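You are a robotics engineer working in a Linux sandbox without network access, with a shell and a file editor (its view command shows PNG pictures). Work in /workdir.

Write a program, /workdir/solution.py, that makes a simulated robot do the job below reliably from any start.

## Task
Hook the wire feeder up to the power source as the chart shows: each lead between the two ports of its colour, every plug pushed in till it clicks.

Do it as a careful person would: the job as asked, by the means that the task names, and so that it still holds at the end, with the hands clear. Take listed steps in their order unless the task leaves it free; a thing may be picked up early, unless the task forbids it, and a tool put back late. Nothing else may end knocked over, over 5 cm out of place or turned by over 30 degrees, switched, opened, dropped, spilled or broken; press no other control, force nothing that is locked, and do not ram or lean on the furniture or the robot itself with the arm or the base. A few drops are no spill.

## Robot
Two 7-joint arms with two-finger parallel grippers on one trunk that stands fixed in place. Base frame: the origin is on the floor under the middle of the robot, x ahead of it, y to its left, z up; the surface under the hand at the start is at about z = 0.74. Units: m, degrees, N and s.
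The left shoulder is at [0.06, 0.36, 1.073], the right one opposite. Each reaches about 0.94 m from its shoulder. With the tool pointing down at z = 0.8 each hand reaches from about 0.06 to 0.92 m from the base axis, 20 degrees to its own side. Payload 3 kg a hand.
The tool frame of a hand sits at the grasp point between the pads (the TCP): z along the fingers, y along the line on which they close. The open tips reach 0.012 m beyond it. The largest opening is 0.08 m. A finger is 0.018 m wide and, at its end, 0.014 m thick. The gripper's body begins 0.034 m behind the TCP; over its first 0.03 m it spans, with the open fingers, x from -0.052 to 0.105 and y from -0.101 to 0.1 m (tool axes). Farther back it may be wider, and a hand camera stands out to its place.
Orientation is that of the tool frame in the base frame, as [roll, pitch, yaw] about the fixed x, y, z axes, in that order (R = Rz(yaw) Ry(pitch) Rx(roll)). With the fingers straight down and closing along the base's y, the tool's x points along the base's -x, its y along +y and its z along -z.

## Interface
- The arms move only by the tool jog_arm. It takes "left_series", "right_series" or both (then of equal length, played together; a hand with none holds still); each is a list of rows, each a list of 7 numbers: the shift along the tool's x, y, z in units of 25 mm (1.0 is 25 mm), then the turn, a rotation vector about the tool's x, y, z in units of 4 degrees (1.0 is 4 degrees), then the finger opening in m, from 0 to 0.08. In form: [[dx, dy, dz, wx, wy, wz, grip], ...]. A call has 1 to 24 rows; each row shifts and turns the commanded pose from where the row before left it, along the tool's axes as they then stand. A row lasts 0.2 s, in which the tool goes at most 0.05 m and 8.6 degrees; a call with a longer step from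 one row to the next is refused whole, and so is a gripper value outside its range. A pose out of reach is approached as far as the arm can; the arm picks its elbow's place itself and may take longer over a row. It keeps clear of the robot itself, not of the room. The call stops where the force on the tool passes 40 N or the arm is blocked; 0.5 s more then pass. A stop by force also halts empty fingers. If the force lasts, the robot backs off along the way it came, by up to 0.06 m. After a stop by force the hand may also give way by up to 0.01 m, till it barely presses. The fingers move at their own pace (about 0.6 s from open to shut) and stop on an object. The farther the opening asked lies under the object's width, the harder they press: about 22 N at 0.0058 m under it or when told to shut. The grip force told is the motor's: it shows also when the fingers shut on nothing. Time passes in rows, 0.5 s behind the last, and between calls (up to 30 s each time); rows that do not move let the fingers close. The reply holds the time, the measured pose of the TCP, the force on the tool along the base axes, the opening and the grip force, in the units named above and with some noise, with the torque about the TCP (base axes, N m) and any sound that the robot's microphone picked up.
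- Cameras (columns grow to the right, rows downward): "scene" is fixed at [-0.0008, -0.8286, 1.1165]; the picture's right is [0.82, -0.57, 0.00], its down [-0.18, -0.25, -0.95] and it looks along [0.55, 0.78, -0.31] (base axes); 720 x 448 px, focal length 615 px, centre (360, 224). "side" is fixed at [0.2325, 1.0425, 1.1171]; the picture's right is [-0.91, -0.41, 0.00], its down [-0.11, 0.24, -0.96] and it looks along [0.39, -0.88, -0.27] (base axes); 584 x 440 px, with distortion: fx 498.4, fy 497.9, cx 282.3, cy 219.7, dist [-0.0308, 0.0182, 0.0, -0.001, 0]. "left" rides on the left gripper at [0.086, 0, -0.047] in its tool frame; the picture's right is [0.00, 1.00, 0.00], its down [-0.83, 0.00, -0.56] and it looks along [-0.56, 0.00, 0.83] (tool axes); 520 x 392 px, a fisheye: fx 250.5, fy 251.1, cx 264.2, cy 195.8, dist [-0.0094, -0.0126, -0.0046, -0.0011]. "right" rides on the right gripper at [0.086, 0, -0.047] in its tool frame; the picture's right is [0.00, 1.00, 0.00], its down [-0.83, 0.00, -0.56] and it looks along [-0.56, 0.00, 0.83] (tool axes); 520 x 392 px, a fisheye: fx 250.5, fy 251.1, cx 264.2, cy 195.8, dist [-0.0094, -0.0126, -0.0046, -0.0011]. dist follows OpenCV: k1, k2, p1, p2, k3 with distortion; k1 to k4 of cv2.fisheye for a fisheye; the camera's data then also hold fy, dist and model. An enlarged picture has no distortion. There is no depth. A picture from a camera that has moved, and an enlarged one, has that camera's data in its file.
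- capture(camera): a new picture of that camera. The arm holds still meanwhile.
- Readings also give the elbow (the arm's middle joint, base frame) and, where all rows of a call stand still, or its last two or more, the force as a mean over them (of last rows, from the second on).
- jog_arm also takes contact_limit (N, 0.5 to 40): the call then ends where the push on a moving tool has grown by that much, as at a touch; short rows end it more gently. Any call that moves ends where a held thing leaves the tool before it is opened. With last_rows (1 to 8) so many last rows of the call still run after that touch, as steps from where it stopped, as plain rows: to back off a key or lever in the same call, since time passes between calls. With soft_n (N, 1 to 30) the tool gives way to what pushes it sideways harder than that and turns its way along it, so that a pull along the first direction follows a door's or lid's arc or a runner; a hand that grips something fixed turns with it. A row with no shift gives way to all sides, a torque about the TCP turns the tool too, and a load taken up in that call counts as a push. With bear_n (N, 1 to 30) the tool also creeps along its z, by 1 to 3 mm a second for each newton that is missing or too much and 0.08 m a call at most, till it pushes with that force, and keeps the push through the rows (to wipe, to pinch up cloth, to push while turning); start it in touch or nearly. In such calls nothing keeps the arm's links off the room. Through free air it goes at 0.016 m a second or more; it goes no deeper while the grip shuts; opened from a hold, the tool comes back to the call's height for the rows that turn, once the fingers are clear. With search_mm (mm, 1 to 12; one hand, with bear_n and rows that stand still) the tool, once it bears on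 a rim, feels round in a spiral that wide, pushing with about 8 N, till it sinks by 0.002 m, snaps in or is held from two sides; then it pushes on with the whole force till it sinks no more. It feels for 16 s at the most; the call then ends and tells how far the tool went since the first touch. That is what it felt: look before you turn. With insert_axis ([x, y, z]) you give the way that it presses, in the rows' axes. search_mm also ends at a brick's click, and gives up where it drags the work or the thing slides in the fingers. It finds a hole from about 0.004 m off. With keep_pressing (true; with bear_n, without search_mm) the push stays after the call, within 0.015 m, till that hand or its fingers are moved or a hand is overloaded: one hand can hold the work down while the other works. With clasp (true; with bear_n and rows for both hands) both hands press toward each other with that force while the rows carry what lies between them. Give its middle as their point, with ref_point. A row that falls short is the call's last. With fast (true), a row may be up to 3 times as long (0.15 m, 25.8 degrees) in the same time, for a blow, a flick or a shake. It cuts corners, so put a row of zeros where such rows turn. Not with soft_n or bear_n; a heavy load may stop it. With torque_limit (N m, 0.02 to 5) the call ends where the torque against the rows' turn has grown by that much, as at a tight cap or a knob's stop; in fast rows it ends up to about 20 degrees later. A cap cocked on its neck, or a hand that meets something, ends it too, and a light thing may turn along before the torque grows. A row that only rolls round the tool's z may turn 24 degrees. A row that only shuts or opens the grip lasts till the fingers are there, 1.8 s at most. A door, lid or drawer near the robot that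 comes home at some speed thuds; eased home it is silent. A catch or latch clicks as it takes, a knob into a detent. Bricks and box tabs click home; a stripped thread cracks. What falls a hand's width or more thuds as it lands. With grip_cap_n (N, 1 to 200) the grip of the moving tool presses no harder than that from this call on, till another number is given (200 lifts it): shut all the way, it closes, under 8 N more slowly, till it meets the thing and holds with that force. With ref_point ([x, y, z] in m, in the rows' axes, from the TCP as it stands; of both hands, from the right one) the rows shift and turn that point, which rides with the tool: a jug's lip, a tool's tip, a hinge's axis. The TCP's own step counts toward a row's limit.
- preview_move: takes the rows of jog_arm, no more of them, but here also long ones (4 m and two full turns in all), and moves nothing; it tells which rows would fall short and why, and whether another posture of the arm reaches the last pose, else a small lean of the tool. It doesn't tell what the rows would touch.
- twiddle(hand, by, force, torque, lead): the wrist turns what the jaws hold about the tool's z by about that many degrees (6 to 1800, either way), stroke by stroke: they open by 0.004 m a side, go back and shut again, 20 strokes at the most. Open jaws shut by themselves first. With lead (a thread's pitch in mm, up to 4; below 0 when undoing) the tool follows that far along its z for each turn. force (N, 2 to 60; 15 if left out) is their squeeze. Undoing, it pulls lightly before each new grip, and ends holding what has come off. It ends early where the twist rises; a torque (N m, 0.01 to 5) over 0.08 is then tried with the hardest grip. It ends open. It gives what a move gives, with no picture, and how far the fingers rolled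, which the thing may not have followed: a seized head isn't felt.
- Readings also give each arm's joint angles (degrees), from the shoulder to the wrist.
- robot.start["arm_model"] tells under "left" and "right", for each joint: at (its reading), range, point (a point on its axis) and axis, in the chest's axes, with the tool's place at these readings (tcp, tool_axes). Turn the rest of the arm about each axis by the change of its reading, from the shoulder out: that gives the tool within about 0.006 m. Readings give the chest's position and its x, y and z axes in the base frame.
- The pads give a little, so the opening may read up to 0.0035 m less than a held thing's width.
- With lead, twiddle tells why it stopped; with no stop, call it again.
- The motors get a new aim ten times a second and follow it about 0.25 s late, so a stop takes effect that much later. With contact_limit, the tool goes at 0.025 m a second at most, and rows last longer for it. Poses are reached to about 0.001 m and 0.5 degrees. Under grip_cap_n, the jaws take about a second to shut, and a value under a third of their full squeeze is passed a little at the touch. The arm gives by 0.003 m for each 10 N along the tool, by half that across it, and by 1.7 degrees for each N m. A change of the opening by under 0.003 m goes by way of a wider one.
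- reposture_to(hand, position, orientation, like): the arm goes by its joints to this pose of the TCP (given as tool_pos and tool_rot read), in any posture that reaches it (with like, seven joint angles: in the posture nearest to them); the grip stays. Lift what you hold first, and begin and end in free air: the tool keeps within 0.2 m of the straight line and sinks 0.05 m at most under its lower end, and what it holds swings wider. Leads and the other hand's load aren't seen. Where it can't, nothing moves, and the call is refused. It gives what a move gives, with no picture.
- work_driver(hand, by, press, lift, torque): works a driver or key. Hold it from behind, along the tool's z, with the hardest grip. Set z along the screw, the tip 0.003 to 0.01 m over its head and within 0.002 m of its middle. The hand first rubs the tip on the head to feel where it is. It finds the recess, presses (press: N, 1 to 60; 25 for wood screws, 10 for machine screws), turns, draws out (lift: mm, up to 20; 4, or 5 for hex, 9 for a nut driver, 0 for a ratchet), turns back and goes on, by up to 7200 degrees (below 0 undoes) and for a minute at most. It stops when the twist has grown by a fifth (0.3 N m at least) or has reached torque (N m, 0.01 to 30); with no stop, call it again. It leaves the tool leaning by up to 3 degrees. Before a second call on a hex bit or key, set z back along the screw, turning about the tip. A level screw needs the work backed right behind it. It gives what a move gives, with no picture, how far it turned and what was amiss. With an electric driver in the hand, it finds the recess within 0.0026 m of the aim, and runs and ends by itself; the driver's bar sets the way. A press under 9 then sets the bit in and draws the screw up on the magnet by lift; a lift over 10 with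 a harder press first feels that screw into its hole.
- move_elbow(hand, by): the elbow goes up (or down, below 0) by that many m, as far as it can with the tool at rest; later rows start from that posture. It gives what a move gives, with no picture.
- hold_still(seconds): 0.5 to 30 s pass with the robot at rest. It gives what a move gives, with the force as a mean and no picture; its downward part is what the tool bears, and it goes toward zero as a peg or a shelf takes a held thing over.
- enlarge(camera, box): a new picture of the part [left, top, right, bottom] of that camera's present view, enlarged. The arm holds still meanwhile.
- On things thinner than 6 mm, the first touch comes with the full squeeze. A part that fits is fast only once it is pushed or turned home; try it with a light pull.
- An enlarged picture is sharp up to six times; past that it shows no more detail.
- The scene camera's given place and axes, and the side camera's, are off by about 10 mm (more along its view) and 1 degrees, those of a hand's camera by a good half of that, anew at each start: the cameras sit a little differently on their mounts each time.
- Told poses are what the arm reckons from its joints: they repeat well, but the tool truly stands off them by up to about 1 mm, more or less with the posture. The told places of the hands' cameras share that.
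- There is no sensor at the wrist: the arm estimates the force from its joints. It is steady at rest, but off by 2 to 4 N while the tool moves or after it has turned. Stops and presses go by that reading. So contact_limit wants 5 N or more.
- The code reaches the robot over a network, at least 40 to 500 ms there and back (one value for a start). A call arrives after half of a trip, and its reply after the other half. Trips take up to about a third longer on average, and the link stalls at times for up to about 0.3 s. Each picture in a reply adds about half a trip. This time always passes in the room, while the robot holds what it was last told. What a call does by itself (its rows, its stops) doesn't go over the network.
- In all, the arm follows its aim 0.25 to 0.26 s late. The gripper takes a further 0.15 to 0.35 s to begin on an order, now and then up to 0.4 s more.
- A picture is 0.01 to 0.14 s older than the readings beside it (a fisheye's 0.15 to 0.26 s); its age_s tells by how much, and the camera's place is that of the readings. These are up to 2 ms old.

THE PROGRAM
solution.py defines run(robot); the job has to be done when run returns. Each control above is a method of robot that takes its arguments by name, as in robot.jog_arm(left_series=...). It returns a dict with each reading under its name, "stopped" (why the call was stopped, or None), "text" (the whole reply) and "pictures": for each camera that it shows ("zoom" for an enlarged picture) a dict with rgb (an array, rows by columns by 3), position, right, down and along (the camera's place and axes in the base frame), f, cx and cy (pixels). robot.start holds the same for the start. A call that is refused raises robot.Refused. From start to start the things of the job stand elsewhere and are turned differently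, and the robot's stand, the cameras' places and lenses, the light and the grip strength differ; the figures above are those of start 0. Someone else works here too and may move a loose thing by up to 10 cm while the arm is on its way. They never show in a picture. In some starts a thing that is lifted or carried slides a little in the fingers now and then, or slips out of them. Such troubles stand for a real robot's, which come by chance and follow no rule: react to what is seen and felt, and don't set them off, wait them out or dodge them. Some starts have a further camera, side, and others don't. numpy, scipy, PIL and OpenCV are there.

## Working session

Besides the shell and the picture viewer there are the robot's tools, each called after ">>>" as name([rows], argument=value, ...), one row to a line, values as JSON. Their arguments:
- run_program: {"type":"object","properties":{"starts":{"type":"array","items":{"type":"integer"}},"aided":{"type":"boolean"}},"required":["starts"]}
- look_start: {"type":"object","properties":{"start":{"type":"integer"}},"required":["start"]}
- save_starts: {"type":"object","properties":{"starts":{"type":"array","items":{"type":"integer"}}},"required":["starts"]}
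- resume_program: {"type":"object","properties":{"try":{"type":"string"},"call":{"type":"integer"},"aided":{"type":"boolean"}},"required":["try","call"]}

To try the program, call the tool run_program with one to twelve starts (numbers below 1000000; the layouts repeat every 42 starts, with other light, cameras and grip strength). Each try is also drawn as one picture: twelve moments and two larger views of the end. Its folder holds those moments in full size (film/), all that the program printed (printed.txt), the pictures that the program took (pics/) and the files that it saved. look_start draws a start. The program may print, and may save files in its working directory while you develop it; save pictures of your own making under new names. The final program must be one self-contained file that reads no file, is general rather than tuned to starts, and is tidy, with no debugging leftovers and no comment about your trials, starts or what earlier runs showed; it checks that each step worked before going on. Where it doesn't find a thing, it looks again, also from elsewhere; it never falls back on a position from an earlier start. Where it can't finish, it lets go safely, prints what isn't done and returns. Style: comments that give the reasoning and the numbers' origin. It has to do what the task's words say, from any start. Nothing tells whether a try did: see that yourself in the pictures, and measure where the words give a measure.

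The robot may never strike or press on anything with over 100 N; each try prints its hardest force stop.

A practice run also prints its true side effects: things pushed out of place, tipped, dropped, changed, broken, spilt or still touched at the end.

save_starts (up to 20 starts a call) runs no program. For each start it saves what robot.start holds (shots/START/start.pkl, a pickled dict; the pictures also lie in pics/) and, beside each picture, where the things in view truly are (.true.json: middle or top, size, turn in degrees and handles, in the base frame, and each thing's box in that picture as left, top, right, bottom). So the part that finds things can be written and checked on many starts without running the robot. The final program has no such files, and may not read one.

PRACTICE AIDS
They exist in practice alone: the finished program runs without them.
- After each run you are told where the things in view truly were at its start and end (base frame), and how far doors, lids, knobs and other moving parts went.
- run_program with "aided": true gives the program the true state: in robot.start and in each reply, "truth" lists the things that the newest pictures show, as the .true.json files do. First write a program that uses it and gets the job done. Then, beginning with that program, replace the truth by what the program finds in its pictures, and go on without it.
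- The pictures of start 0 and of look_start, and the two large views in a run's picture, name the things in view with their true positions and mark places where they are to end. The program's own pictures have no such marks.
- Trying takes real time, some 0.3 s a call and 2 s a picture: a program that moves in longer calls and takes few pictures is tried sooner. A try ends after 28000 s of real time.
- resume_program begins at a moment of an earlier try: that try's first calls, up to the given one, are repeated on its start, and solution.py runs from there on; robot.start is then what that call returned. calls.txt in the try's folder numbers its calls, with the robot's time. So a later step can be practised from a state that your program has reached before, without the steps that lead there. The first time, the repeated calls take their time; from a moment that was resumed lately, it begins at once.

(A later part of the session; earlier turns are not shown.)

```bash
cd /workdir; cat parts/60_job.py
```

```text
# ---------------------------------------------------------------- the job

LEAN = 5.0            # lifts the front of the gripper's body over the machines' low front step
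CARRY_HEIGHT = 0.095  # over the bench: a held plug passes above the seated ones
STAND_OFF = 0.028     # of a plug's tip from its port while it is measured
PLAY = 0.010          # of the open fingers round a plug; more would touch the next port's plug


class GiveUp(Exception):
    pass


class Job:
    def __init__(self, robot):
        self.arms = Arms(robot)
        self.mounts = {hand: np.zeros(6) for hand in HANDS}
        self.cameras = {}     # by hand: a picture and the pose at which it was taken
        self.bench_logs = {}  # by hand
        self.site = None
        self.front = None     # x of the machines' fronts
        self.seated = set()   # (colour, end) of the plugs that have clicked in
        self.history = []     # (move, whether it worked)

    # ------------------------------------------------------------ looking

    def capture(self, hand):
        picture = self.arms.call("capture", camera=hand)["pictures"][hand]
        self.cameras[hand] = picture, self.arms.measured(hand)
        return picture

    def look(self, hand, point=None, pixels=None):
        """A sight from this hand: all of its view, or so many pixels round a point, enlarged."""
        pose = self.arms.measured(hand)
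        if point is None:
            picture = self.capture(hand)
        else:
            picture, then = self.cameras[hand]
            point = then[:3] + hand_axes(*then[3:]) @ ((point - pose[:3]) @ hand_axes(*pose[3:]))
            corner = np.clip(View(picture, self.mounts[hand]).project(point) - pixels / 2,
                             0, np.array(picture["rgb"].shape[1::-1]) - pixels).astype(int)
            box = [*corner.tolist(), *(corner + pixels).tolist()]
            picture = self.arms.call("enlarge", camera=hand, box=box)["pictures"]["zoom"]
        sight = Sight(picture, self.mounts[hand], pose, self.arms.gap(hand), self.site, self.bench_logs.get(hand))
        self.bench_logs.setdefault(hand, sight.bench_logs)
        return sight

    def travel(self, poses, settle=3):
        """Move raised hands to these poses, round the machines' front corners. Whether they got there."""
        arms, limit = self.arms, np.append(self.front - 0.03, np.full(5, np.inf))
        arms.move_hands({hand: [np.minimum(arms.aim[hand], limit), np.minimum(pose, limit), pose]
                         for hand, pose in poses.items()}, settle=settle)
        for hand, pose in poses.items():
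            in_the_open = pose[2] > BENCH_Z + 0.2 and pose[0] < self.front - 0.1
            if in_the_open and (arms.wound_up(hand) or not arms.is_at(hand, pose)):
                arms.unwind(hand, pose)
                arms.move(hand, pose, settle=2)
        return all(arms.is_at(hand, pose) for hand, pose in poses.items())

    def go(self, hand, pose, *later, settle=3):
        """Move one hand while the other gets out of its way, and of its way to the `later` poses."""
        other, poses = OTHER[hand], {hand: pose}
        aside = max(SIDE[other] * p[1] + 0.34 for p in (pose, *later))
        if SIDE[other] * self.arms.aim[other][1] < aside or self.arms.aim[other][2] < BENCH_Z + 0.2:
            poses[other] = pose_at([max(self.front - 0.17, 0.4), SIDE[other] * max(aside + 0.06, 0.2), BENCH_Z + 0.22])
        return self.travel(poses, settle)

    def find_machines(self):
        """Rough panels from left to right, and the pictures that show them."""
        found = []
        for x, y, lean in ((0.4, -0.05, 10), (0.36, 0.1, 20), (0.36, -0.2, 20)):
            poses = {hand: pose_at([x, y + 0.22 * SIDE[hand], 1.0], lean=lean) for hand in HANDS}
            # The hands may start over the machines, so they come back before they come down.
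            self.arms.move_hands({hand: [at_height(pose, max(self.arms.aim[hand][2], 1.0)), pose]
                                  for hand, pose in poses.items()}, settle=3)
            shots = [(hand, self.capture(hand)) for hand in HANDS]
            found += [pair for hand, picture in shots for pair in find_panels(View(picture, self.mounts[hand]))]
            panels = [panel for score, panel in sorted(found, key=lambda pair: -pair[0]) if score > 0.5]
            for panel in panels[1:]:
                if abs(panel[1] - panels[0][1]) > 0.9 * MACHINE_WIDTH:
                    return sorted([panels[0], panel], key=lambda p: -p[1]), shots
        raise GiveUp("the two machines' ports were not found")

    def calibrate(self):
        """The cameras' told poses are 6 mm off and a bore forgives 1.5 mm. Pictures of the ports
        from well-spread hand orientations give both the ports' places and the cameras' errors."""
        for _ in range(3):
            panels, shots = self.find_machines()
            self.front = (panels[0][0] + panels[1][0]) / 2
            for hand, panel in zip(HANDS, panels):
                for yaw, lean, roll, back, up in ((30, 10, 25, 0.13, 0.11), (0, -15, 0, 0.12, 0.14), (-30, 10, -25, 0.13, 0.11),
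                                                  (0, 8, 0, 0.08, 0.06), (0, 25, 0, 0.11, 0.12)):
                    yaw += panel[3]
                    self.go(hand, pose_at(panel[:3] - back * heading(yaw) + up * UP, yaw, lean, roll))
                    shots.append((hand, self.capture(hand)))
            panels, mounts, sightings = adjust(shots, panels, self.mounts)
            colours = [port_colours([s for s in sightings if s[2] == m], panels[m], mounts) for m in (0, 1)]
            log("CAL", panels, mounts, len(sightings), colours); note("cal", panels=panels, mounts=mounts)  # DEV
            if all(colours) and len(sightings) >= 30:
                self.site, self.mounts = Site(panels, colours), mounts
                return
        raise GiveUp("the ports could not be measured")

    def look_down(self, back, aside, lean):
        """A sight from each hand, high over the bench."""
        x, y, z = self.site.mid[0] - back, self.site.mid[1], self.site.bench + 0.22
        self.arms.opening = dict.fromkeys(HANDS, 0.08)
        self.travel({hand: pose_at([x, y + SIDE[hand] * aside, z], lean=lean) for hand in HANDS})
        return [self.look(hand) for hand in HANDS]

    def survey(self):
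        """The leads by colour, and the (lower, upper) pairs of those that cross."""
        site, sights, leads = self.site, [], {}
        for count, station in enumerate(((0.135, 0.16, -25), (0.16, 0.4, -20), (0.22, 0.26, -10))):
            sights += self.look_down(*station)
            if site.edge is None:
                if not count:
                    continue
                site.map_bench(sights)
                note("site", edge=site.edge, standing=site.standing)  # DEV
            for panel, sight in zip(site.panels, [] if count else sights):
                site.follow_panel(panel, sight)
            for colour in COLOURS:
                ends = [end for end in (0, 1) if (colour, end) in self.seated]
                leads[colour] = find_lead(sights, colour, ends, site)
            # From the first station, a plug more than 0.45 m out is seen too much aslant.
            if all(lead and lead.score > SURE and (count or np.abs(lead.line[:, 1] - site.mid[1]).max() < 0.45)
                   for colour, lead in leads.items() if self.loose(colour)):
                break
        leads = {colour: lead for colour, lead in leads.items() if lead}
        return leads, set(count_under(sights, leads))

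    def loose(self, colour):
        return tuple(end for end in (0, 1) if (colour, end) not in self.seated)

    def locate(self, hand, plug, flip, later):
        """The exact pose of a plug on the bench from two close looks, or None if it has gone."""
        site, yaw, grip = self.site, wrap(plug.yaw + flip), self.grip_pose(hand, plug, flip)
        spots = around(plug.centre, yaw, np.array(list(product((0.03, 0, -0.03), (0.055, -0.055)))))
        room = np.minimum(site.room(around(spots, yaw, BODY)).min(1), 0.02) - over(np.abs(span(hand, spots) - 0.55), 0.19, 1)
        self.arms.opening[hand], sights = 0.05, []
        for pose in (at_height(pose_at(spots[room.argmax()], yaw, min(grip[4], -6), grip[5]), site.bench + 0.125),
                     at_height(grip, site.bench + 0.08)):
            if not self.go(hand, pose, plug.centre, *later):
                return None
            sights.append(self.look(hand, plug.centre, 200))
        score, found = fit_plug(sights, plug, [0.004, 0.004, 0.003, 7, 5])
        log("LOCATE %.2f paint %.2f" % (score, painted(sights, found)), (found.centre - plug.centre) * 1000, versus(found)); note("locate", guess=vars_of(plug), found=vars_of(found))  # DEV
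        return found if score > 0.42 and painted(sights, found) > 0.5 else None

    def measure_held(self, hand, plug, end):
        """The pose of the held plug in front of its port, or None. A hand's own camera looks along
        the plug, so the other hand's looks from the side, over the plugs next to it. Both
        pictures are tied to the outlines on the panel, which cancels the arms' errors."""
        other, panel = OTHER[hand], self.site.panels[end]
        inward, yaw = heading(panel[3]), panel[3] - 64 * SIDE[other]
        self.arms.opening[other] = 0.08
        self.arms.move(other, pose_at(plug.at(0.025) - 0.3 * direction(yaw, -12), yaw, 15), settle=3)
        sights = [self.look(other, plug.at(0.025), 96), self.look(hand, plug.centre, 170)]
        for sight, way in zip(sights, (inward, np.cross(UP, inward))):
            score, shift = register(sight, panel, np.array([way, UP]), 0.004)
            log("  REG %.2f" % score, shift * 1000)  # DEV
            if score > 0.25:
                sight.position = sight.position - shift
        score, found = fit_plug(sights, plug, [0.003, 0.001, 0.002, 2, 6])
        log("HELD %.2f paint %.2f" % (score, painted(sights[1:], found)), (found.at(found.shape.tip) - plug.at(plug.shape.tip)) * 1000, "yaw %.1f pitch %.1f" % (found.yaw - panel[3], found.pitch), versus(found)); note("held", guess=vars_of(plug), found=vars_of(found), panel=panel)  # DEV
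        return found if score > 0.38 and painted(sights[1:], found) > 0.4 else None

    # ------------------------------------------------------------ handling

    def grip_pose(self, hand, plug, flip, rise=GRIP_RISE):
        """The pose that grips a plug from above. Near a machine the hand may stand askew, as the
        closing fingers turn the plug square. Near the shoulder it leans, to keep the wrist, which
        is 0.3 m up the hand, within the folded elbow's reach."""
        place = plug.at(GRIP_STATION) + rise * UP
        place[2] = max(place[2], self.site.bench + 0.0148)  # the tips then just clear the bench
        askew = np.array([0, -8, 8, -15, 15, -22, 22])
        yaws = wrap(plug.yaw + flip) + askew
        yaw = yaws[np.minimum(self.site.room(around(place, yaws, BODY)).min(1), 0.006).argmax()]
        lean = LEAN + np.clip(-plug.pitch if flip else plug.pitch, -20, 25)
        tilt = over(REACH[0] + 0.01, span(hand, place), 0.3) * heading([yaw, yaw + 90]) @ unit(from_shoulder(hand, place))
        return pose_at(place + 0.015 * abs(tilt[1]) * UP, yaw, *([lean, 0] - np.degrees(tilt)))

    def rise_for(self, colour, end):
        """Where the other machine stands farther forward than the port, the gripper's body has to
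        pass over its step, which is 39.5 mm over the bores: then the plug is held lower in the fingers."""
        home = self.site.home(colour, end)
        wings = around(home.at(home.shape.shoulder - 0.007), home.yaw, np.outer([-0.1, -0.06, 0.06, 0.1], [0, 1]))
        return 0.0085 if self.site.room(wings).min() < 0 else GRIP_RISE

    def holds(self, hand, width):
        """The pads give up to 3.5 mm; a plug caught askew or with a cable reads wider."""
        return -0.0035 < self.arms.gap(hand) - width < 0.002

    def take(self, hand, pose, axis, width):
        """Come down on something of this axis and width and shut the fingers. Whether they hold it."""
        arms = self.arms
        arms.opening[hand] = width + PLAY + 0.02 * abs(axis @ heading(pose[3] + 90))
        arms.move(hand, at_height(pose, max(pose[2] + 0.04, self.site.bench + 0.075)), settle=2)
        if not arms.move(hand, pose, step=0.005, contact_limit=8):
            log("BLOCKED", (arms.aim[hand] - pose)[:3] * 1000)  # DEV
            arms.move(hand, arms.aim[hand] + pose_at(0.001 * UP))
        if arms.aim[hand][2] - pose[2] > 0.01:
            return False
        arms.grip(hand, 0.0)
        log("GRIP %.1f" % (1000 * (arms.gap(hand) - width)))  # DEV
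        return self.holds(hand, width)

    def let_go(self, hand):
        arms = self.arms
        if arms.opening[hand] == 0:
            arms.grip(hand, max(arms.gap(hand), 0.012) + PLAY)
        arms.move(hand, at_height(arms.aim[hand], max(arms.aim[hand][2], BENCH_Z + 0.13)), step=0.025)

    def route(self, hand, start, goal):
        """Up, back from the machines, and round the shoulder to over the goal."""
        turning = pose_at(self.site.drawn_back(start[:3], goal[:3]), *start[3:])
        poses = np.array([start, *np.linspace(turning, goal, int(np.linalg.norm((goal - turning)[:2]) / 0.07) + 2)])
        between = poses[1:-1]
        wrists = np.array([pose[:3] - 0.3 * hand_axes(*pose[3:])[:, 2] for pose in between])
        between[:, :3] += over(0.31, span(hand, wrists), 1)[:, None] * unit(from_shoulder(hand, wrists))
        return [at_height(pose, self.site.bench + CARRY_HEIGHT) for pose in poses]

    def carry(self, hand, goal, width):
        arms = self.arms
        return arms.move(hand, *self.route(hand, arms.aim[hand], goal), step=0.025) and arms.gap(hand) > width / 2

    def put_down(self, hand, pose, width):
        if not self.carry(hand, pose, width):
            return False
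        self.arms.move(hand, pose + pose_at(0.035 * UP), step=0.02)
        self.arms.move(hand, pose + pose_at(0.001 * UP), step=0.005, contact_limit=8)
        return True

    def line_up(self, hand, plug, end):
        """The pose that brings the held plug's tip, level and square, to the mouth of its port, or
        None if the plug sits too badly in the fingers for that. `plug` is its expected pose."""
        arms, home, port = self.arms, self.site.home(plug.colour, end), self.site.port(plug.colour, end)
        for _ in range(3):
            plug = self.measure_held(hand, plug, end)
            if plug is None or not self.holds(hand, 2 * plug.shape.radius):
                return None
            pose = arms.measured(hand)
            mouth = pose_at(port, pose[3] + np.clip(home.yaw - plug.yaw, -4, 4), np.clip(pose[4] - plug.pitch, -5, 18))
            mouth[:3] += port - moved(plug, pose, mouth).at(plug.shape.tip)
            lined_up = moved(plug, pose, mouth)
            # The fingers reach 9 mm ahead of the TCP and must not meet the panel before the plug does.
            if abs(lined_up.pitch) > 4 or (lined_up.at(plug.shape.shoulder) - mouth[:3]) @ home.axis < 0.013:
                return None
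            if abs(mouth[4] - pose[4]) < 5:
                return mouth
            arms.move(hand, mouth - pose_at(STAND_OFF * home.axis), step=0.01)
            plug = moved(plug, pose, arms.measured(hand))
        return None

    def enter(self, hand, mouth, inward):
        """Feel for the bore round the pose `mouth`. Returns the pose at its true mouth and the
        force reading in free air, or None. The rim resists with 9 N, the bore with 3 to 5."""
        arms, ways = self.arms, np.array([np.cross(UP, inward), UP])
        for offset in ((0, 0), (0, 1), (0, -1), (1, 0), (-1, 0), (1, 1), (-1, -1), (-1, 1), (1, -1), (0, 2), (0, -2)):
            start = mouth + pose_at(0.0015 * np.array(offset) @ ways)
            arms.move(hand, start - pose_at(0.006 * inward), step=0.01)
            arms.move(hand, start - pose_at(0.003 * inward), settle=2)
            free = arms.force(hand)
            for aim in np.arange(0.002, 0.0081, 0.002):
                if not arms.move(hand, start + pose_at(aim * inward), pressing=True):
                    return None
                depth, force = (arms.measured(hand) - start)[:3] @ inward, (free - arms.force(hand)) @ inward
                log("  ENTER", offset, "%.1f %.1f" % (depth * 1000, force))  # DEV
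                if depth > 0.003 and force < 8:
                    return start, free
                if force >= 8:
                    break
            arms.move(hand, start - pose_at(0.004 * inward))
        return None

    def push(self, hand, inward, free):
        """Push the held plug along its bore, over the catch (9 to 15 N). Whether it clicked."""
        arms, start, snaps = self.arms, self.arms.aim[hand], self.arms.sounds["snap"]
        limit = min(arms.reading[hand + "_grip_force"] - 3, 24)  # beyond this the fingers slide
        for _ in range(16):
            load = arms.force(hand) - free
            force, clicked = -load @ inward, arms.sounds["snap"] > snaps
            log("  PUSH %.1f" % (1000 * (arms.measured(hand) - start)[:3] @ inward), load, clicked)  # DEV
            if clicked and force > 13:
                break
            # The arm bends aside as it pushes, which would jam the plug: give way to side loads.
            aside = load + force * inward
            step = 0.00025 * unit(aside) * np.clip(np.linalg.norm(aside) - 1.5, 0, 4)
            step += inward * np.clip((limit - force) / 3000, 0, 0.0025)  # the arm's stiffness is 3 N/mm
            if not arms.move(hand, arms.aim[hand] + pose_at(step), pressing=True):
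                break
        arms.move(hand, arms.measured(hand))
        return arms.sounds["snap"] > snaps

    def plug_in(self, hand, plug, end):
        """Take the plug that the hand has just gripped to its port and push it home."""
        arms, home, grip = self.arms, self.site.home(plug.colour, end), self.arms.aim[hand]
        rise, axis = (grip[:3] - plug.at(GRIP_STATION)) * UP, direction(grip[3], plug.pitch)
        plug = Plug(plug.colour, grip[:3] - rise - GRIP_STATION * axis, axis)  # as the fingers have centred it
        ready = self.ready_pose(plug.colour, end) + pose_at(rise)
        if not (self.carry(hand, ready, 2 * plug.shape.radius) and arms.move(hand, ready, step=0.015)):
            return False
        for _ in range(2):
            mouth = self.line_up(hand, moved(plug, grip, arms.measured(hand)), end)
            if mouth is None:
                break
            entered = self.enter(hand, mouth, home.axis)
            if entered and self.push(hand, home.axis, entered[1]):
                return True
            out = (mouth - arms.aim[hand])[:3] @ home.axis - STAND_OFF
            arms.move(hand, arms.aim[hand] + pose_at(out * home.axis), step=0.005)
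        return False

    def ready_pose(self, colour, end):
        home, shape = self.site.home(colour, end), SHAPES[colour]
        return pose_at(home.at(GRIP_STATION + shape.shoulder - shape.tip - STAND_OFF), home.yaw, LEAN)

    def perform(self, move, end):
        """Carry out a planned move, leaving the hand open and raised. Whether it worked."""
        arms, hand, line, k = self.arms, move.hand, end.line, move.point
        piece, width = Plug(move.colour, line[k], line[k - 1] - line[k + 1]), 2 * end.radii[k]
        grip = self.grip_pose(hand, piece, move.flip)
        if move.target is None:
            goal, rise = self.ready_pose(move.colour, move.end), self.rise_for(move.colour, move.end)
        else:
            goal, rise = self.grip_pose(hand, Plug(move.colour, move.target, heading(piece.yaw + move.turn)), move.flip), GRIP_RISE
        self.go(hand, at_height(grip, self.site.bench + 0.14), goal, settle=1)
        if not arms.reaches(hand, grip, *self.route(hand, grip, goal), goal):
            return False
        if k == 1:
            piece = self.locate(hand, piece, move.flip, [goal])
        done = False
        if piece and self.take(hand, self.grip_pose(hand, piece, move.flip, rise), piece.axis, width):
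            grip = arms.aim[hand]
            done = self.plug_in(hand, piece, move.end) if move.target is None else self.put_down(hand, goal, width)
            if not done and arms.gap(hand) > 0.003:
                self.put_down(hand, grip, 0.006)
        self.let_go(hand)
        return done

    def inspect(self):
        """Look at all ports from close by, press home what stands proud, and note what is seated."""
        arms, site = self.arms, self.site
        for end, hand in enumerate(HANDS):
            panel = site.panels[end]
            inward = heading(panel[3])
            arms.opening[hand] = 0.08
            self.go(hand, pose_at(panel[:3] - 0.03 * inward + 0.11 * UP, panel[3], -5))
            sight = self.look(hand, panel[:3] - 0.02 * inward, 350)
            site.follow_panel(panel, sight)
            for colour in COLOURS:
                home = site.home(colour, end)
                score, plug = fit_plug([sight], Plug(colour, home.at(-0.002), inward), [0.002, 0.0007, 0.0005, 1, 1])
                proud = (home.centre - plug.centre) @ inward
                log("INSPECT", colour, end, "%.2f %.2f %.1f" % (score, painted([sight], plug), proud * 1000))  # DEV
                if score < 0.45 or painted([sight], plug) < 0.55:
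                    self.seated.discard((colour, end))
                elif score < 0.53 or abs(proud) > 0.003 or (colour, end) not in self.seated:  # the catch is 5 mm from home
                    self.press_home(plug, end)

    def press_home(self, plug, end):
        """Push on a plug that seems to be in its bore. It is seated if it clicks or does not yield."""
        hand, home = min(HANDS, key=lambda hand: span(hand, plug.centre)), self.site.home(plug.colour, end)
        pose = pose_at(home.at(GRIP_STATION - 0.003) + self.rise_for(plug.colour, end) * UP, home.yaw, LEAN)
        self.seated.discard((plug.colour, end))
        self.go(hand, pose + pose_at(0.08 * UP))
        if self.take(hand, pose, plug.axis, 2 * plug.shape.radius):
            clicked = self.push(hand, home.axis, self.arms.force(hand))
            if clicked or (self.arms.measured(hand) - pose)[:3] @ home.axis < 0.0025:
                self.seated.add((plug.colour, end))
        self.let_go(hand)

    # ------------------------------------------------------------ the whole

    def surcharge(self, move):
        """Steers the plan away from what has just failed and from going round in circles."""
        same = [(past, worked) for past, worked in self.history if past[:2] == move[:2]]
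        kind = (move.point, move.target is None)
        failures = sum(not worked and (past.point, past.target is None) == kind for past, worked in same[-4:])
        shifts = sum(past.target is not None for past, _ in same) * (move.target is not None)
        return 0.4 * failures ** 2 + 0.4 * max(shifts - 3, 0)

    def work(self):
        self.calibrate()
        pops, due, order = 0, None, None
        for _ in range(50):  # a layout takes 15 to 25 moves
            if self.arms.reading["clock"] > TIME_CAP: break  # DEV
            if len(self.seated) == 10 or self.arms.sounds["pop"] > pops:
                pops = self.arms.sounds["pop"]
                self.inspect()
                if len(self.seated) == 10:
                    return
            leads, under = self.survey()
            plan = Plan(self.site, leads, under, self.seated, self.surcharge)
            if not any(plan.loose.values()):
                raise GiveUp("no loose plug was found")
            if not plan.loose.get(due):
                due, order = plan.next_lead()
            move = plan.next_move(due, order)
            log_plan(self, leads, under, move)  # DEV
            worked = self.perform(move, plan.ends[move.colour, move.end])
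            log("RESULT", worked)  # DEV
            self.history.append((move, worked))
            if worked and move.target is None:
                self.seated.add((move.colour, move.end))
            if sum(not worked for _, worked in self.history) > FAIL_CAP: break  # DEV
        raise GiveUp("too many attempts")

    def stand_clear(self):
        arms = self.arms
        for hand in HANDS:
            if arms.opening[hand] == 0:  # set down what it still holds
                arms.move(hand, at_height(arms.aim[hand], BENCH_Z + 0.02), step=0.005, contact_limit=8)
            self.let_go(hand)
        arms.move_hands({hand: [pose_at([0.38, 0.3 * SIDE[hand], 1.04])] for hand in HANDS})


def run(robot):
    robot = Rec(robot)  # DEV
    job = Job(robot)
    try:
        job.work()
        print("All ten plugs have clicked into the ports of their colours.")
    except (GiveUp, robot.Refused) as reason:
        missing = [f"{colour} at the {('left', 'right')[end]} machine" for colour in COLOURS for end in job.loose(colour)]
        print(f"Stopped: {reason}. Not plugged in: {', '.join(missing) or 'none, but unchecked'}.")
    job.stand_clear()
```

```bash
cd /workdir; cat parts/10_geom.py parts/15_plugs.py parts/20_ports.py parts/30_sight.py
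```

```text
from collections import Counter, namedtuple
from itertools import combinations, product

import cv2
import numpy as np
from scipy import ndimage
from scipy.optimize import least_squares, linear_sum_assignment
from scipy.spatial.transform import Rotation

HANDS = ("left", "right")
OTHER = {"left": "right", "right": "left"}
SIDE = {"left": 1.0, "right": -1.0}
UP = np.array([0.0, 0.0, 1.0])
COLOURS = ("black", "grey", "green", "blue", "red")

BENCH_Z = 0.74        # as specified; the calibration refines it
PORT_HEIGHT = 0.045   # bore axis over the bench
PORT_PITCH = 0.049
RING_RADIUS = 0.0190  # outer edge of the white outline round each port
MACHINE_WIDTH = 0.264


def direction(yaw, pitch):
    """Unit vector at this yaw and pitch (degrees)."""
    yaw, pitch = np.broadcast_arrays(np.radians(yaw), np.radians(pitch))
    return np.stack([np.cos(yaw) * np.cos(pitch), np.sin(yaw) * np.cos(pitch), np.sin(pitch)], -1)


def heading(yaw):
    return direction(yaw, 0.0)


def yaw_of(vector):
    return np.degrees(np.arctan2(vector[..., 1], vector[..., 0]))


def wrap(angle):
    return (angle + 180.0) % 360.0 - 180.0


def unit(vector):
    return vector / (np.linalg.norm(vector, axis=-1, keepdims=True) + 1e-12)


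def crossings(a, b):
    """Which pieces of the line a cross which pieces of the line b, seen from above."""
    def straddles(p, q):
        start, way = q[..., None, :-1, :], np.diff(q, axis=-2)[..., None, :, :]
        off = p[..., None, :] - start
        left = way[..., 0] * off[..., 1] > way[..., 1] * off[..., 0]
        return left[..., :-1, :] != left[..., 1:, :]
    return straddles(a, b) & np.swapaxes(straddles(b, a), -1, -2)


def distances(points, line):
    """From each point to each piece of the line, seen from above."""
    way, off = np.diff(line[..., :2], axis=-2)[..., None, :, :], points[..., None, :2] - line[..., None, :-1, :2]
    share = np.clip((off * way).sum(-1) / ((way * way).sum(-1) + 1e-12), 0, 1)
    return np.linalg.norm(off - share[..., None] * way, axis=-1)


def hand_axes(yaw=0.0, lean=0.0, roll=0.0):
    """Tool axes with the fingers down, the camera trailing and the tips leant forward."""
    turn = Rotation.from_euler("ZYX", [yaw, -lean, roll], degrees=True).as_matrix()
    return turn @ np.diag([-1.0, 1.0, -1.0])


class View:
    """A hand camera's picture. `mount` is the calibrated error of the camera's told pose:
    a shift and a rotation vector, both in the camera's own axes."""

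    def __init__(self, picture, mount):
        self.picture = picture
        self.rgb = np.ascontiguousarray(picture["rgb"])
        told = np.array([picture["right"], picture["down"], picture["along"]], float)
        self.position = np.asarray(picture["position"], float) + mount[:3] @ told
        self.axes = Rotation.from_rotvec(mount[3:6]).as_matrix().T @ told
        self.focal = np.array([picture["f"], picture.get("fy", picture["f"])], float)
        self.centre = np.array([picture["cx"], picture["cy"]], float) - 0.5
        self.model = picture.get("model")
        self.dist = picture.get("dist")

    def project(self, points):
        x, y, z = np.moveaxis((points - self.position) @ self.axes.T, -1, 0)
        if self.model == "fisheye":
            r = np.hypot(x, y) + 1e-12
            t = np.minimum(np.arctan2(r, z), 1.35)
            k, t2 = self.dist, t * t
            scale = t * (1 + t2 * (k[0] + t2 * (k[1] + t2 * (k[2] + t2 * k[3])))) / r
        else:
            scale = 1.0 / np.maximum(z, 1e-4)
        return np.stack([x * scale, y * scale], -1) * self.focal + self.centre

    def sample(self, image, points):
        """Values of `image` (same size as the picture) at these points; 0 outside it."""
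        pixels = self.project(points).astype(np.float32)
        return sample_pixels(image, pixels)


def sample_pixels(image, pixels):
    flat = pixels.reshape(-1, 2).astype(np.float32)
    padded = np.zeros((-(-len(flat) // 512) * 512, 2), np.float32)  # remap wants a 2-D map
    padded[:len(flat)] = flat
    values = cv2.remap(image, padded.reshape(-1, 512, 2), None, cv2.INTER_LINEAR)
    return values.reshape(len(padded), -1)[:len(flat)].reshape(pixels.shape[:-1] + image.shape[2:])


# A plug, measured in calibrated pictures. Stations run along its axis from its middle toward
# the tip: a cone from `rear` to `neck`, the barrel on to `collar`, a metal collar on to
# `shoulder` (which meets the panel when the plug is home), then the pin on to `tip`.
Shape = namedtuple("Shape", "rear neck collar shoulder tip radius pin_radius lead_radius")
SHAPES = {colour: Shape(*np.array(millimetres) / 1000) for colour, millimetres in {
    "black": (-37, -25, 12, 19, 37, 12.2, 6.3, 4.0),
    "grey": (-31, -19, 12, 19, 31, 10.9, 7.8, 2.9),
    "green": (-32, -20, 9, 16, 32, 8.7, 3.3, 3.2),
    "blue": (-33, -21, 8, 15, 33, 9.3, 4.3, 3.3),
    "red": (-33, -21, 8, 15, 33, 9.3, 4.3, 3.3)}.items()}
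LEAD_LENGTH = 0.495  # between the two plugs' middles


class Plug:
    """A plug's middle and the unit vector toward its tip."""

    def __init__(self, colour, centre, axis):
        self.colour, self.shape = colour, SHAPES[colour]
        self.centre, self.axis = np.array(centre, float), unit(np.array(axis, float))
        self.yaw = yaw_of(self.axis)
        self.pitch = float(np.degrees(np.arcsin(self.axis[2])))

    def at(self, station):
        return self.centre + np.multiply.outer(station, self.axis)



def moved(plug, start, end):
    """A held plug after the hand has gone from one pose to the other."""
    turn = hand_axes(*end[3:]) @ hand_axes(*start[3:]).T
    return Plug(plug.colour, end[:3] + turn @ (plug.centre - start[:3]), turn @ plug.axis)

# ---------------------------------------------------------------- ports and calibration

def port_centres(panel):
    """The five bores of a panel (x, y, z of the middle one, yaw of the way in)."""
    return panel[:3] + np.arange(-2, 3)[:, None] * PORT_PITCH * heading(panel[3] + 90)


def log_grey(view):
    return np.log(view.rgb.astype(np.float32).mean(2) + 8)


def find_panels(view):
    """Rough (score, panel) pairs: rows of five bright outlines on dark with a dark bore."""
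    step = 0.002
    xs, ys = np.arange(0.35, 1.0, step), np.arange(-0.7, 0.7, step)
    grid = np.stack(np.broadcast_arrays(xs[:, None], ys[None, :], BENCH_Z + PORT_HEIGHT), -1)
    image = log_grey(view)
    bore = view.sample(image, grid)
    score = np.zeros(grid.shape[:2], np.float32)
    angles = np.linspace(0, 2 * np.pi, 12, endpoint=False)
    for angle in angles:
        out = np.array([0, np.cos(angle), np.sin(angle)])
        ring = view.sample(image, grid + out * (RING_RADIUS - 0.0012))
        beyond = view.sample(image, grid + out * (RING_RADIUS + 0.0035))
        score += np.tanh((ring - np.maximum(beyond, bore - 0.2)) / 0.3) * (beyond > 0) / len(angles)
    score = ndimage.maximum_filter(score, 3)
    best, best_yaw = np.full(score.shape, -1.0), np.zeros(score.shape)
    for yaw in range(-24, 25):
        shifts = np.rint(port_centres(np.array([0, 0, 0, yaw]))[:, :2] / step).astype(int)
        row = np.array([np.roll(score, tuple(-s), (0, 1)) for s in shifts])
        row = (row.mean(0) + row.min(0)) / 2
        best_yaw[row > best] = yaw
        best = np.maximum(best, row)
    found = []
    for _ in range(2):
        i, j = np.unravel_index(best.argmax(), best.shape)
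        found.append((best[i, j], np.append(grid[i, j], best_yaw[i, j])))
        best[:, np.abs(ys - ys[j]) < 0.9 * MACHINE_WIDTH] = -1
    return found


def measure_ring(view, image, centre, yaw, slack):
    """Pixel of the middle of the port outline within `slack` of `centre`, or None.
    It works in the panel's plane, where the outline is a circle."""
    plane = np.array([heading(yaw + 90), UP])
    step = 0.0005
    half, reach = 46, int(slack / step)
    span = np.arange(-half - reach, half + reach + 1) * step
    flat = np.stack(np.meshgrid(span, span), -1)
    patch = view.sample(image, centre + flat @ plane)
    radius = np.linalg.norm(flat, axis=-1)[reach:-reach, reach:-reach] - RING_RADIUS
    edge = -radius * np.exp(-(radius / 0.0016) ** 2) / (radius + RING_RADIUS + 1e-4)
    match = cv2.matchTemplate(patch, edge.astype(np.float32), cv2.TM_CCORR)
    centre = centre + (np.array(cv2.minMaxLoc(match)[3]) - reach) * step @ plane
    # Harmonics 0 and 2 of the edge's radius take up errors of scale and slant; 1 is the offset.
    angles = np.linspace(0, 2 * np.pi, 72, endpoint=False)
    basis = np.stack([np.ones(72), np.cos(angles), np.sin(angles),
                      np.cos(2 * angles), np.sin(2 * angles)], 1)
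    radii = RING_RADIUS + np.linspace(-0.003, 0.003, 61)
    for _ in range(2):
        spokes = view.sample(image, centre + radii[None, :, None] * (basis[:, 1:3] @ plane)[:, None])
        fall = -ndimage.gaussian_filter1d(spokes, 4, axis=1, order=1, mode="nearest")
        at = radii[fall.argmax(1)]
        strong = (np.ptp(spokes, axis=1) > 0.3) & (fall.max(1) > 0.01) & (spokes.min(1) > 2)
        good = strong
        for limit in (0.0015, 0.0008, 0.0005, 0.0005):
            if good.sum() < 50:
                return None
            fit = np.linalg.lstsq(basis[good], at[good], rcond=None)[0]
            good = strong & (np.abs(basis @ fit - at) < limit)
        centre = centre + fit[1:3] @ plane
    return view.project(centre) if good.sum() >= 62 else None


def adjust(shots, panels, mounts):
    """Fit both panels and both camera mounts to the outlines in `shots` (hand, picture).
    Returns the panels, the mounts and the sightings (hand, picture, panel, port, pixel)."""
    def unpack(x):
        return ([np.array([*x[3 * m:3 * m + 2], x[6], x[3 * m + 2]]) for m in (0, 1)],
                {"left": x[7:13], "right": x[13:19]})

    def misfit(x):
        panels, mounts = unpack(x)
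        centres = np.array([port_centres(panel) for panel in panels])
        pixels = {id(picture): View(picture, mounts[hand]).project(centres) for hand, picture in shots}
        errors = [(pixels[id(picture)][m, k] - pixel) / 0.4 for _, picture, m, k, pixel in sightings]
        # The mounts are specified to be off by some 6 mm, more along the view, and 0.6 degrees.
        return np.concatenate(errors + [mounts[hand] / [0.006, 0.006, 0.012, 0.011, 0.011, 0.011] for hand in HANDS])

    for slack in (0.018, 0.008):
        sightings = []
        for hand, picture in shots:
            view = View(picture, mounts[hand])
            image = log_grey(view)
            for m, panel in enumerate(panels):
                for k, centre in enumerate(port_centres(panel)):
                    pixel = measure_ring(view, image, centre, panel[3], slack)
                    if pixel is not None:
                        sightings.append((hand, picture, m, k, pixel))
        x = np.concatenate([panels[0][[0, 1, 3]], panels[1][[0, 1, 3]], panels[0][2:3],
                            mounts["left"], mounts["right"]])
        panels, mounts = unpack(least_squares(misfit, x, loss="soft_l1", x_scale="jac").x)
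    sightings = [s for s in sightings if np.linalg.norm(
        View(s[1], mounts[s[0]]).project(port_centres(panels[s[2]])[s[3]]) - s[4]) < 2]
    return panels, mounts, sightings



# ---------------------------------------------------------------- finding the leads

# Colours as log ratios to the bench's (brightness, blue/red, green/magenta), which cancels
# exposure and colour cast: mean and spread, measured in the hand cameras' pictures.
TO_RATIOS = np.float32([[1 / 3, -1, -0.5], [1 / 3, 0, 1], [1 / 3, 1, -0.5]])
PAINTS = {
    "bench": ((-0.10, 0.00, 0.00), (0.28, 0.030, 0.03)),
    "black": ((-0.85, 0.06, -0.02), (0.30, 0.035, 0.03)),
    "grey": ((0.05, 0.135, -0.02), (0.28, 0.035, 0.03)),
    "green": ((-0.45, 0.29, 0.56), (0.35, 0.100, 0.16)),
    "blue": ((-0.30, 1.15, -0.05), (0.35, 0.300, 0.06)),
    "red": ((-0.50, -0.98, -0.48), (0.35, 0.250, 0.14)),
    "brass": ((-0.50, -0.65, 0.16), (0.50, 0.180, 0.07))}
LINKS = 28  # straight pieces in which a cable is traced
SURE = 0.6  # a lead in plain view scores 0.7 to 0.9, one with a hidden plug less than this


class Sight(View):
    """A view with each pixel's probability of showing each paint. `bench_logs` is the bench's
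    colour to this camera, for a picture that shows too little of it."""

    def __init__(self, picture, mount, tool, gap, site, bench_logs):
        super().__init__(picture, mount)
        self.tool, self.gap = tool, gap
        logs = np.log(cv2.GaussianBlur(self.rgb.astype(np.float32), (0, 0), 0.7) + 8)
        bench = site.grid(0.01, (-0.32, -0.06), 0.7, 0.0)
        bench = bench[self.weight(bench) > 0]
        self.bench_logs = np.median(self.sample(logs, bench), axis=0) if len(bench) > 100 else bench_logs
        self.ratios = (logs - self.bench_logs) @ TO_RATIOS
        odds = {name: np.exp(-0.5 * (((self.ratios - np.float32(mean)) / np.float32(spread)) ** 2).sum(2))
                for name, (mean, spread) in PAINTS.items()}
        total = sum(odds.values()) + 0.003
        self.paint = {name: value / total for name, value in odds.items()}
        # Where blue blurs into the bench it passes through the grey lead's colour.
        self.paint["grey"] *= 1 - cv2.dilate(self.paint["blue"], np.ones((5, 5)))
        self.smooth = {}

    def blurred(self, pixels):
        """The ratios blurred by about that many pixels, and by how many exactly."""
        sigma = 1.4 ** round(np.log(max(pixels, 0.7)) / np.log(1.4))
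        if sigma not in self.smooth:
            self.smooth[sigma] = cv2.GaussianBlur(self.ratios, (0, 0), sigma)
        return self.smooth[sigma], sigma

    def weight(self, points):
        """How well these points are seen: 0 outside the picture and behind the hand itself."""
        rays = points - self.position
        distance = np.linalg.norm(rays, axis=-1)
        pixels = self.project(points)
        inside = np.all((pixels > 0) & (pixels < np.array(self.rgb.shape[1::-1]) - 1), axis=-1)
        axes = hand_axes(*self.tool[3:])
        eye, local = (self.position - self.tool[:3]) @ axes, rays @ axes
        share = (0.01 - eye[0]) / np.minimum(local[..., 0], -1e-6)  # of the way, at the fingers
        y, z = eye[1] + share * local[..., 1], eye[2] + share * local[..., 2]
        finger = (np.abs(np.abs(y) - self.gap / 2 - 0.012) < 0.016) & (z < 0.015)
        hidden = (share < 1) & (finger | (z < -0.028))
        return (inside & ~hidden & (rays @ self.axes[2] > 0.54 * distance)) / distance ** 4


def seen(sights, paint, points):
    """Probability of `paint` at these points, averaged over the sights that show them."""
    weights = np.array([sight.weight(points) for sight in sights])
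    values = np.array([sight.sample(sight.paint[paint], points) for sight in sights])
    return (weights * values).sum(0) / (weights.sum(0) + 1e-6)


def painted(sights, plug):
    """How much of this plug's body shows its paint."""
    body = plug.at(np.linspace(plug.shape.rear + 0.003, plug.shape.collar - 0.003, 8))
    return float(np.mean([sight.sample(sight.paint[plug.colour], body) for sight in sights]))


def plug_template(colour):
    """What a plug shows from above, as (paint, value without it, value with it, points)."""
    s = SHAPES[colour]
    barrel = np.linspace(s.neck + 0.002, s.collar - 0.002, 5)
    tail = s.rear - np.array([0.003, 0.009, 0.015])
    beside = [(t, side * (s.radius + 0.005)) for t in barrel[::2] for side in (-1, 1)]
    beside += [(t, side * 0.010) for t in tail[:2] for side in (-1, 1)]
    beside += [(s.tip + 0.007, side) for side in (-0.004, 0, 0.004)]
    return [(colour, 0.0, 1.0, [(t, side * s.radius) for t in barrel for side in (-0.65, 0, 0.65)]),
            ("grey" if colour == "grey" else "brass", 0.3, 1.0,
             [(t, 0) for t in np.linspace(s.shoulder + 0.003, s.tip - 0.003, 3)]),
            (colour, 0.4, 1.0, [(t, 0) for t in tail]),
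            (colour, 1.0, 0.25, beside)]


def find_plugs(sights, colour, site):
    """(score, plug) pairs of what may be loose plugs, best first; 1 is a perfect match."""
    step, axes = 0.003, heading(np.arange(0, 360, 6))
    frames = np.stack([axes, np.cross(UP, axes)], 1)[..., :2]
    matches = []
    for raised in (0.001, 0.012, 0.024):  # a plug may lie on other leads
        grid = site.grid(step, (site.edge - site.mid[0] - 0.03, 0.2), 0.72, SHAPES[colour].radius + raised)
        maps = {paint: seen(sights, paint, grid).astype(np.float32) for paint in (colour, "brass")}
        blob = (ndimage.gaussian_filter(maps[colour], 0.004 / step) > 0.45) & (site.room(grid) > 0.005)
        cells = np.argwhere(blob & (grid[..., 0] > site.edge))
        if len(cells):
            scores = 1 - 4 * raised
            for paint, without, present, points in plug_template(colour):
                pixels = np.float32(cells)[:, None, None] + np.float32(np.array(points) @ frames / step)
                scores = scores * (without + (present - without) * sample_pixels(maps[paint], pixels[..., ::-1]).mean(-1))
            matches += zip(scores.max(1), grid[tuple(cells.T)], axes[scores.argmax(1)])
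    found = []
    for score, centre, axis in sorted(matches, key=lambda match: -match[0]):
        if score < 0.2 or len(found) == 10:
            break
        if all(np.linalg.norm((centre - plug.centre)[:2]) > 0.018 for _, plug in found):
            found.append((float(score), Plug(colour, centre, axis)))
    return found


def trace(sights, first, ends, site):
    """Follow the cable from the plug `first`: a beam search in space for a smooth line of the
    right length that has the lead's paint, with none on either side, and if possible arrives at
    one of `ends` (score, plug). Returns the share seen, the points and the end arrived at."""
    shape = first.shape
    step, floor = (LEAD_LENGTH + 2 * shape.rear) / LINKS, site.bench + shape.lead_radius
    turns, tilts = np.radians(np.meshgrid([-36, -24, -14, -6, 0, 6, 14, 24, 36], [-14, 0, 14])).reshape(2, -1)
    paths, score, shown = first.at(shape.rear)[None, None], np.zeros(1), np.zeros(1)
    yaw, pitch = np.radians([first.yaw + 180]), np.radians([-first.pitch])
    for left in range(LINKS - 2, -1, -1):
        parent = np.repeat(np.arange(len(paths)), len(turns))
        bend = np.tile(turns ** 2 + tilts ** 2, len(paths))
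        yaw, pitch = (yaw[:, None] + turns).ravel(), (pitch[:, None] + tilts).ravel()
        start = paths[parent, -1]
        overhang = np.maximum(site.edge - start[:, 0], 0)
        pitch = np.maximum(pitch, np.arcsin(np.clip((floor - 0.8 * overhang - start[:, 2]) / step, -1, 1)))
        way = direction(np.degrees(yaw), np.degrees(pitch))
        point, side = start + step * way, np.cross(UP, way) * (shape.lead_radius + 0.003)
        values = seen(sights, first.colour, np.array([point, start + step / 2 * way, point + side, point - side]))
        ridge = values[:2].mean(0) - 0.6 * values[2:].mean(0)
        ridge = np.where(overhang > 0, 0.3 + 0.7 * ridge, ridge)  # the floor looks like the grey or black lead
        ridge = np.where(site.room(point) > 0, ridge, -1)
        score = score[parent] + ridge - 1.5 * bend - 4 * np.abs(point[:, 2] - floor)
        prizes = [np.zeros(len(point))]  # for arriving nowhere, then at each end still within reach
        for value, end in ends:
            short = np.maximum(np.linalg.norm(point - end.at(shape.rear - step), axis=1) - left * step, 0)
            prizes.append(12 * value - (short / 0.012) ** 2 - (left == 0) * 5 * (1 - way @ end.axis))
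        order = np.argsort(-score - np.max(prizes, axis=0))[:1500]
        # One path to a cell keeps rivals alive past crossings and hidden stretches.
        cell = np.rint(np.column_stack([point / [0.004, 0.004, 0.008], yaw / 0.25])[order])
        keep = order[np.sort(np.unique(cell @ [1, 1e3, 1e6, 1e9], return_index=True)[1])[:120]]
        paths = np.concatenate([paths[parent[keep]], point[keep, None]], 1)
        score, shown, yaw, pitch = score[keep], shown[parent[keep]] + ridge[keep], yaw[keep], pitch[keep]
    onward = heading(np.degrees(yaw[0]))
    hidden = Plug(first.colour, paths[0, -1] + (step - shape.rear) * onward + 0.005 * UP, onward)
    value, last = [(0.0, hidden), *ends][np.argmax(prizes, axis=0)[keep[0]]]
    return shown[0] / LINKS, np.vstack([paths[0], last.at(shape.rear)]), (value, last)


# `plugs` are the power source's and the feeder's; `line` runs from the one's tip to the other's.
Lead = namedtuple("Lead", "plugs line score")


def find_lead(sights, colour, seated, site):
    """The lead of this colour, whose ends listed in `seated` are in their ports, or None."""
    ends = [(9.0, site.home(colour, end)) for end in seated]
    if len(seated) < 2:
        ends += find_plugs(sights, colour, site)
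    leads = []
    for value, first in ends[:1 if seated else 3]:
        share, cable, (other, last) = trace(sights, first, [e for e in ends if e[1] is not first], site)
        line = np.vstack([first.at([first.shape.tip, 0]), cable, last.at([0, last.shape.tip])])
        # The left plug goes to the left machine, as crossing the ends would kink the lead.
        order = 1 if (seated[0] == 0 if seated else first.centre[1] > last.centre[1]) else -1
        leads.append(Lead([first, last][::order], line[::order], 0.65 * share + 0.35 * min(value, other, 1.0)))
        if leads[-1].score > SURE:
            break
    return max(leads, key=lambda lead: lead.score, default=None)


def count_under(sights, leads):
    """{(a, b): how often lead a passes under lead b}, by the paint that shows at each crossing."""
    under = Counter()
    for a, b in combinations(leads, 2):
        for i, j in np.argwhere(crossings(leads[a].line, leads[b].line)):
            sight = max(sights, key=lambda sight: sight.weight(leads[a].line[i]))
            near = [sight.project(ndimage.zoom(leads[c].line[max(k - 2, 0):k + 4], (12, 1), order=1))
                    for c, k in ((a, i), (b, j))]
            pixel = near[0][np.linalg.norm(near[0][:, None] - near[1], axis=-1).min(1).argmin()]
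            patch = pixel + np.array([[0, 0], [1, 0], [-1, 0], [0, 1], [0, -1]])
            under[tuple(sorted((a, b), key=lambda c: sample_pixels(sight.paint[c], patch).sum()))] += 1
    return under
```

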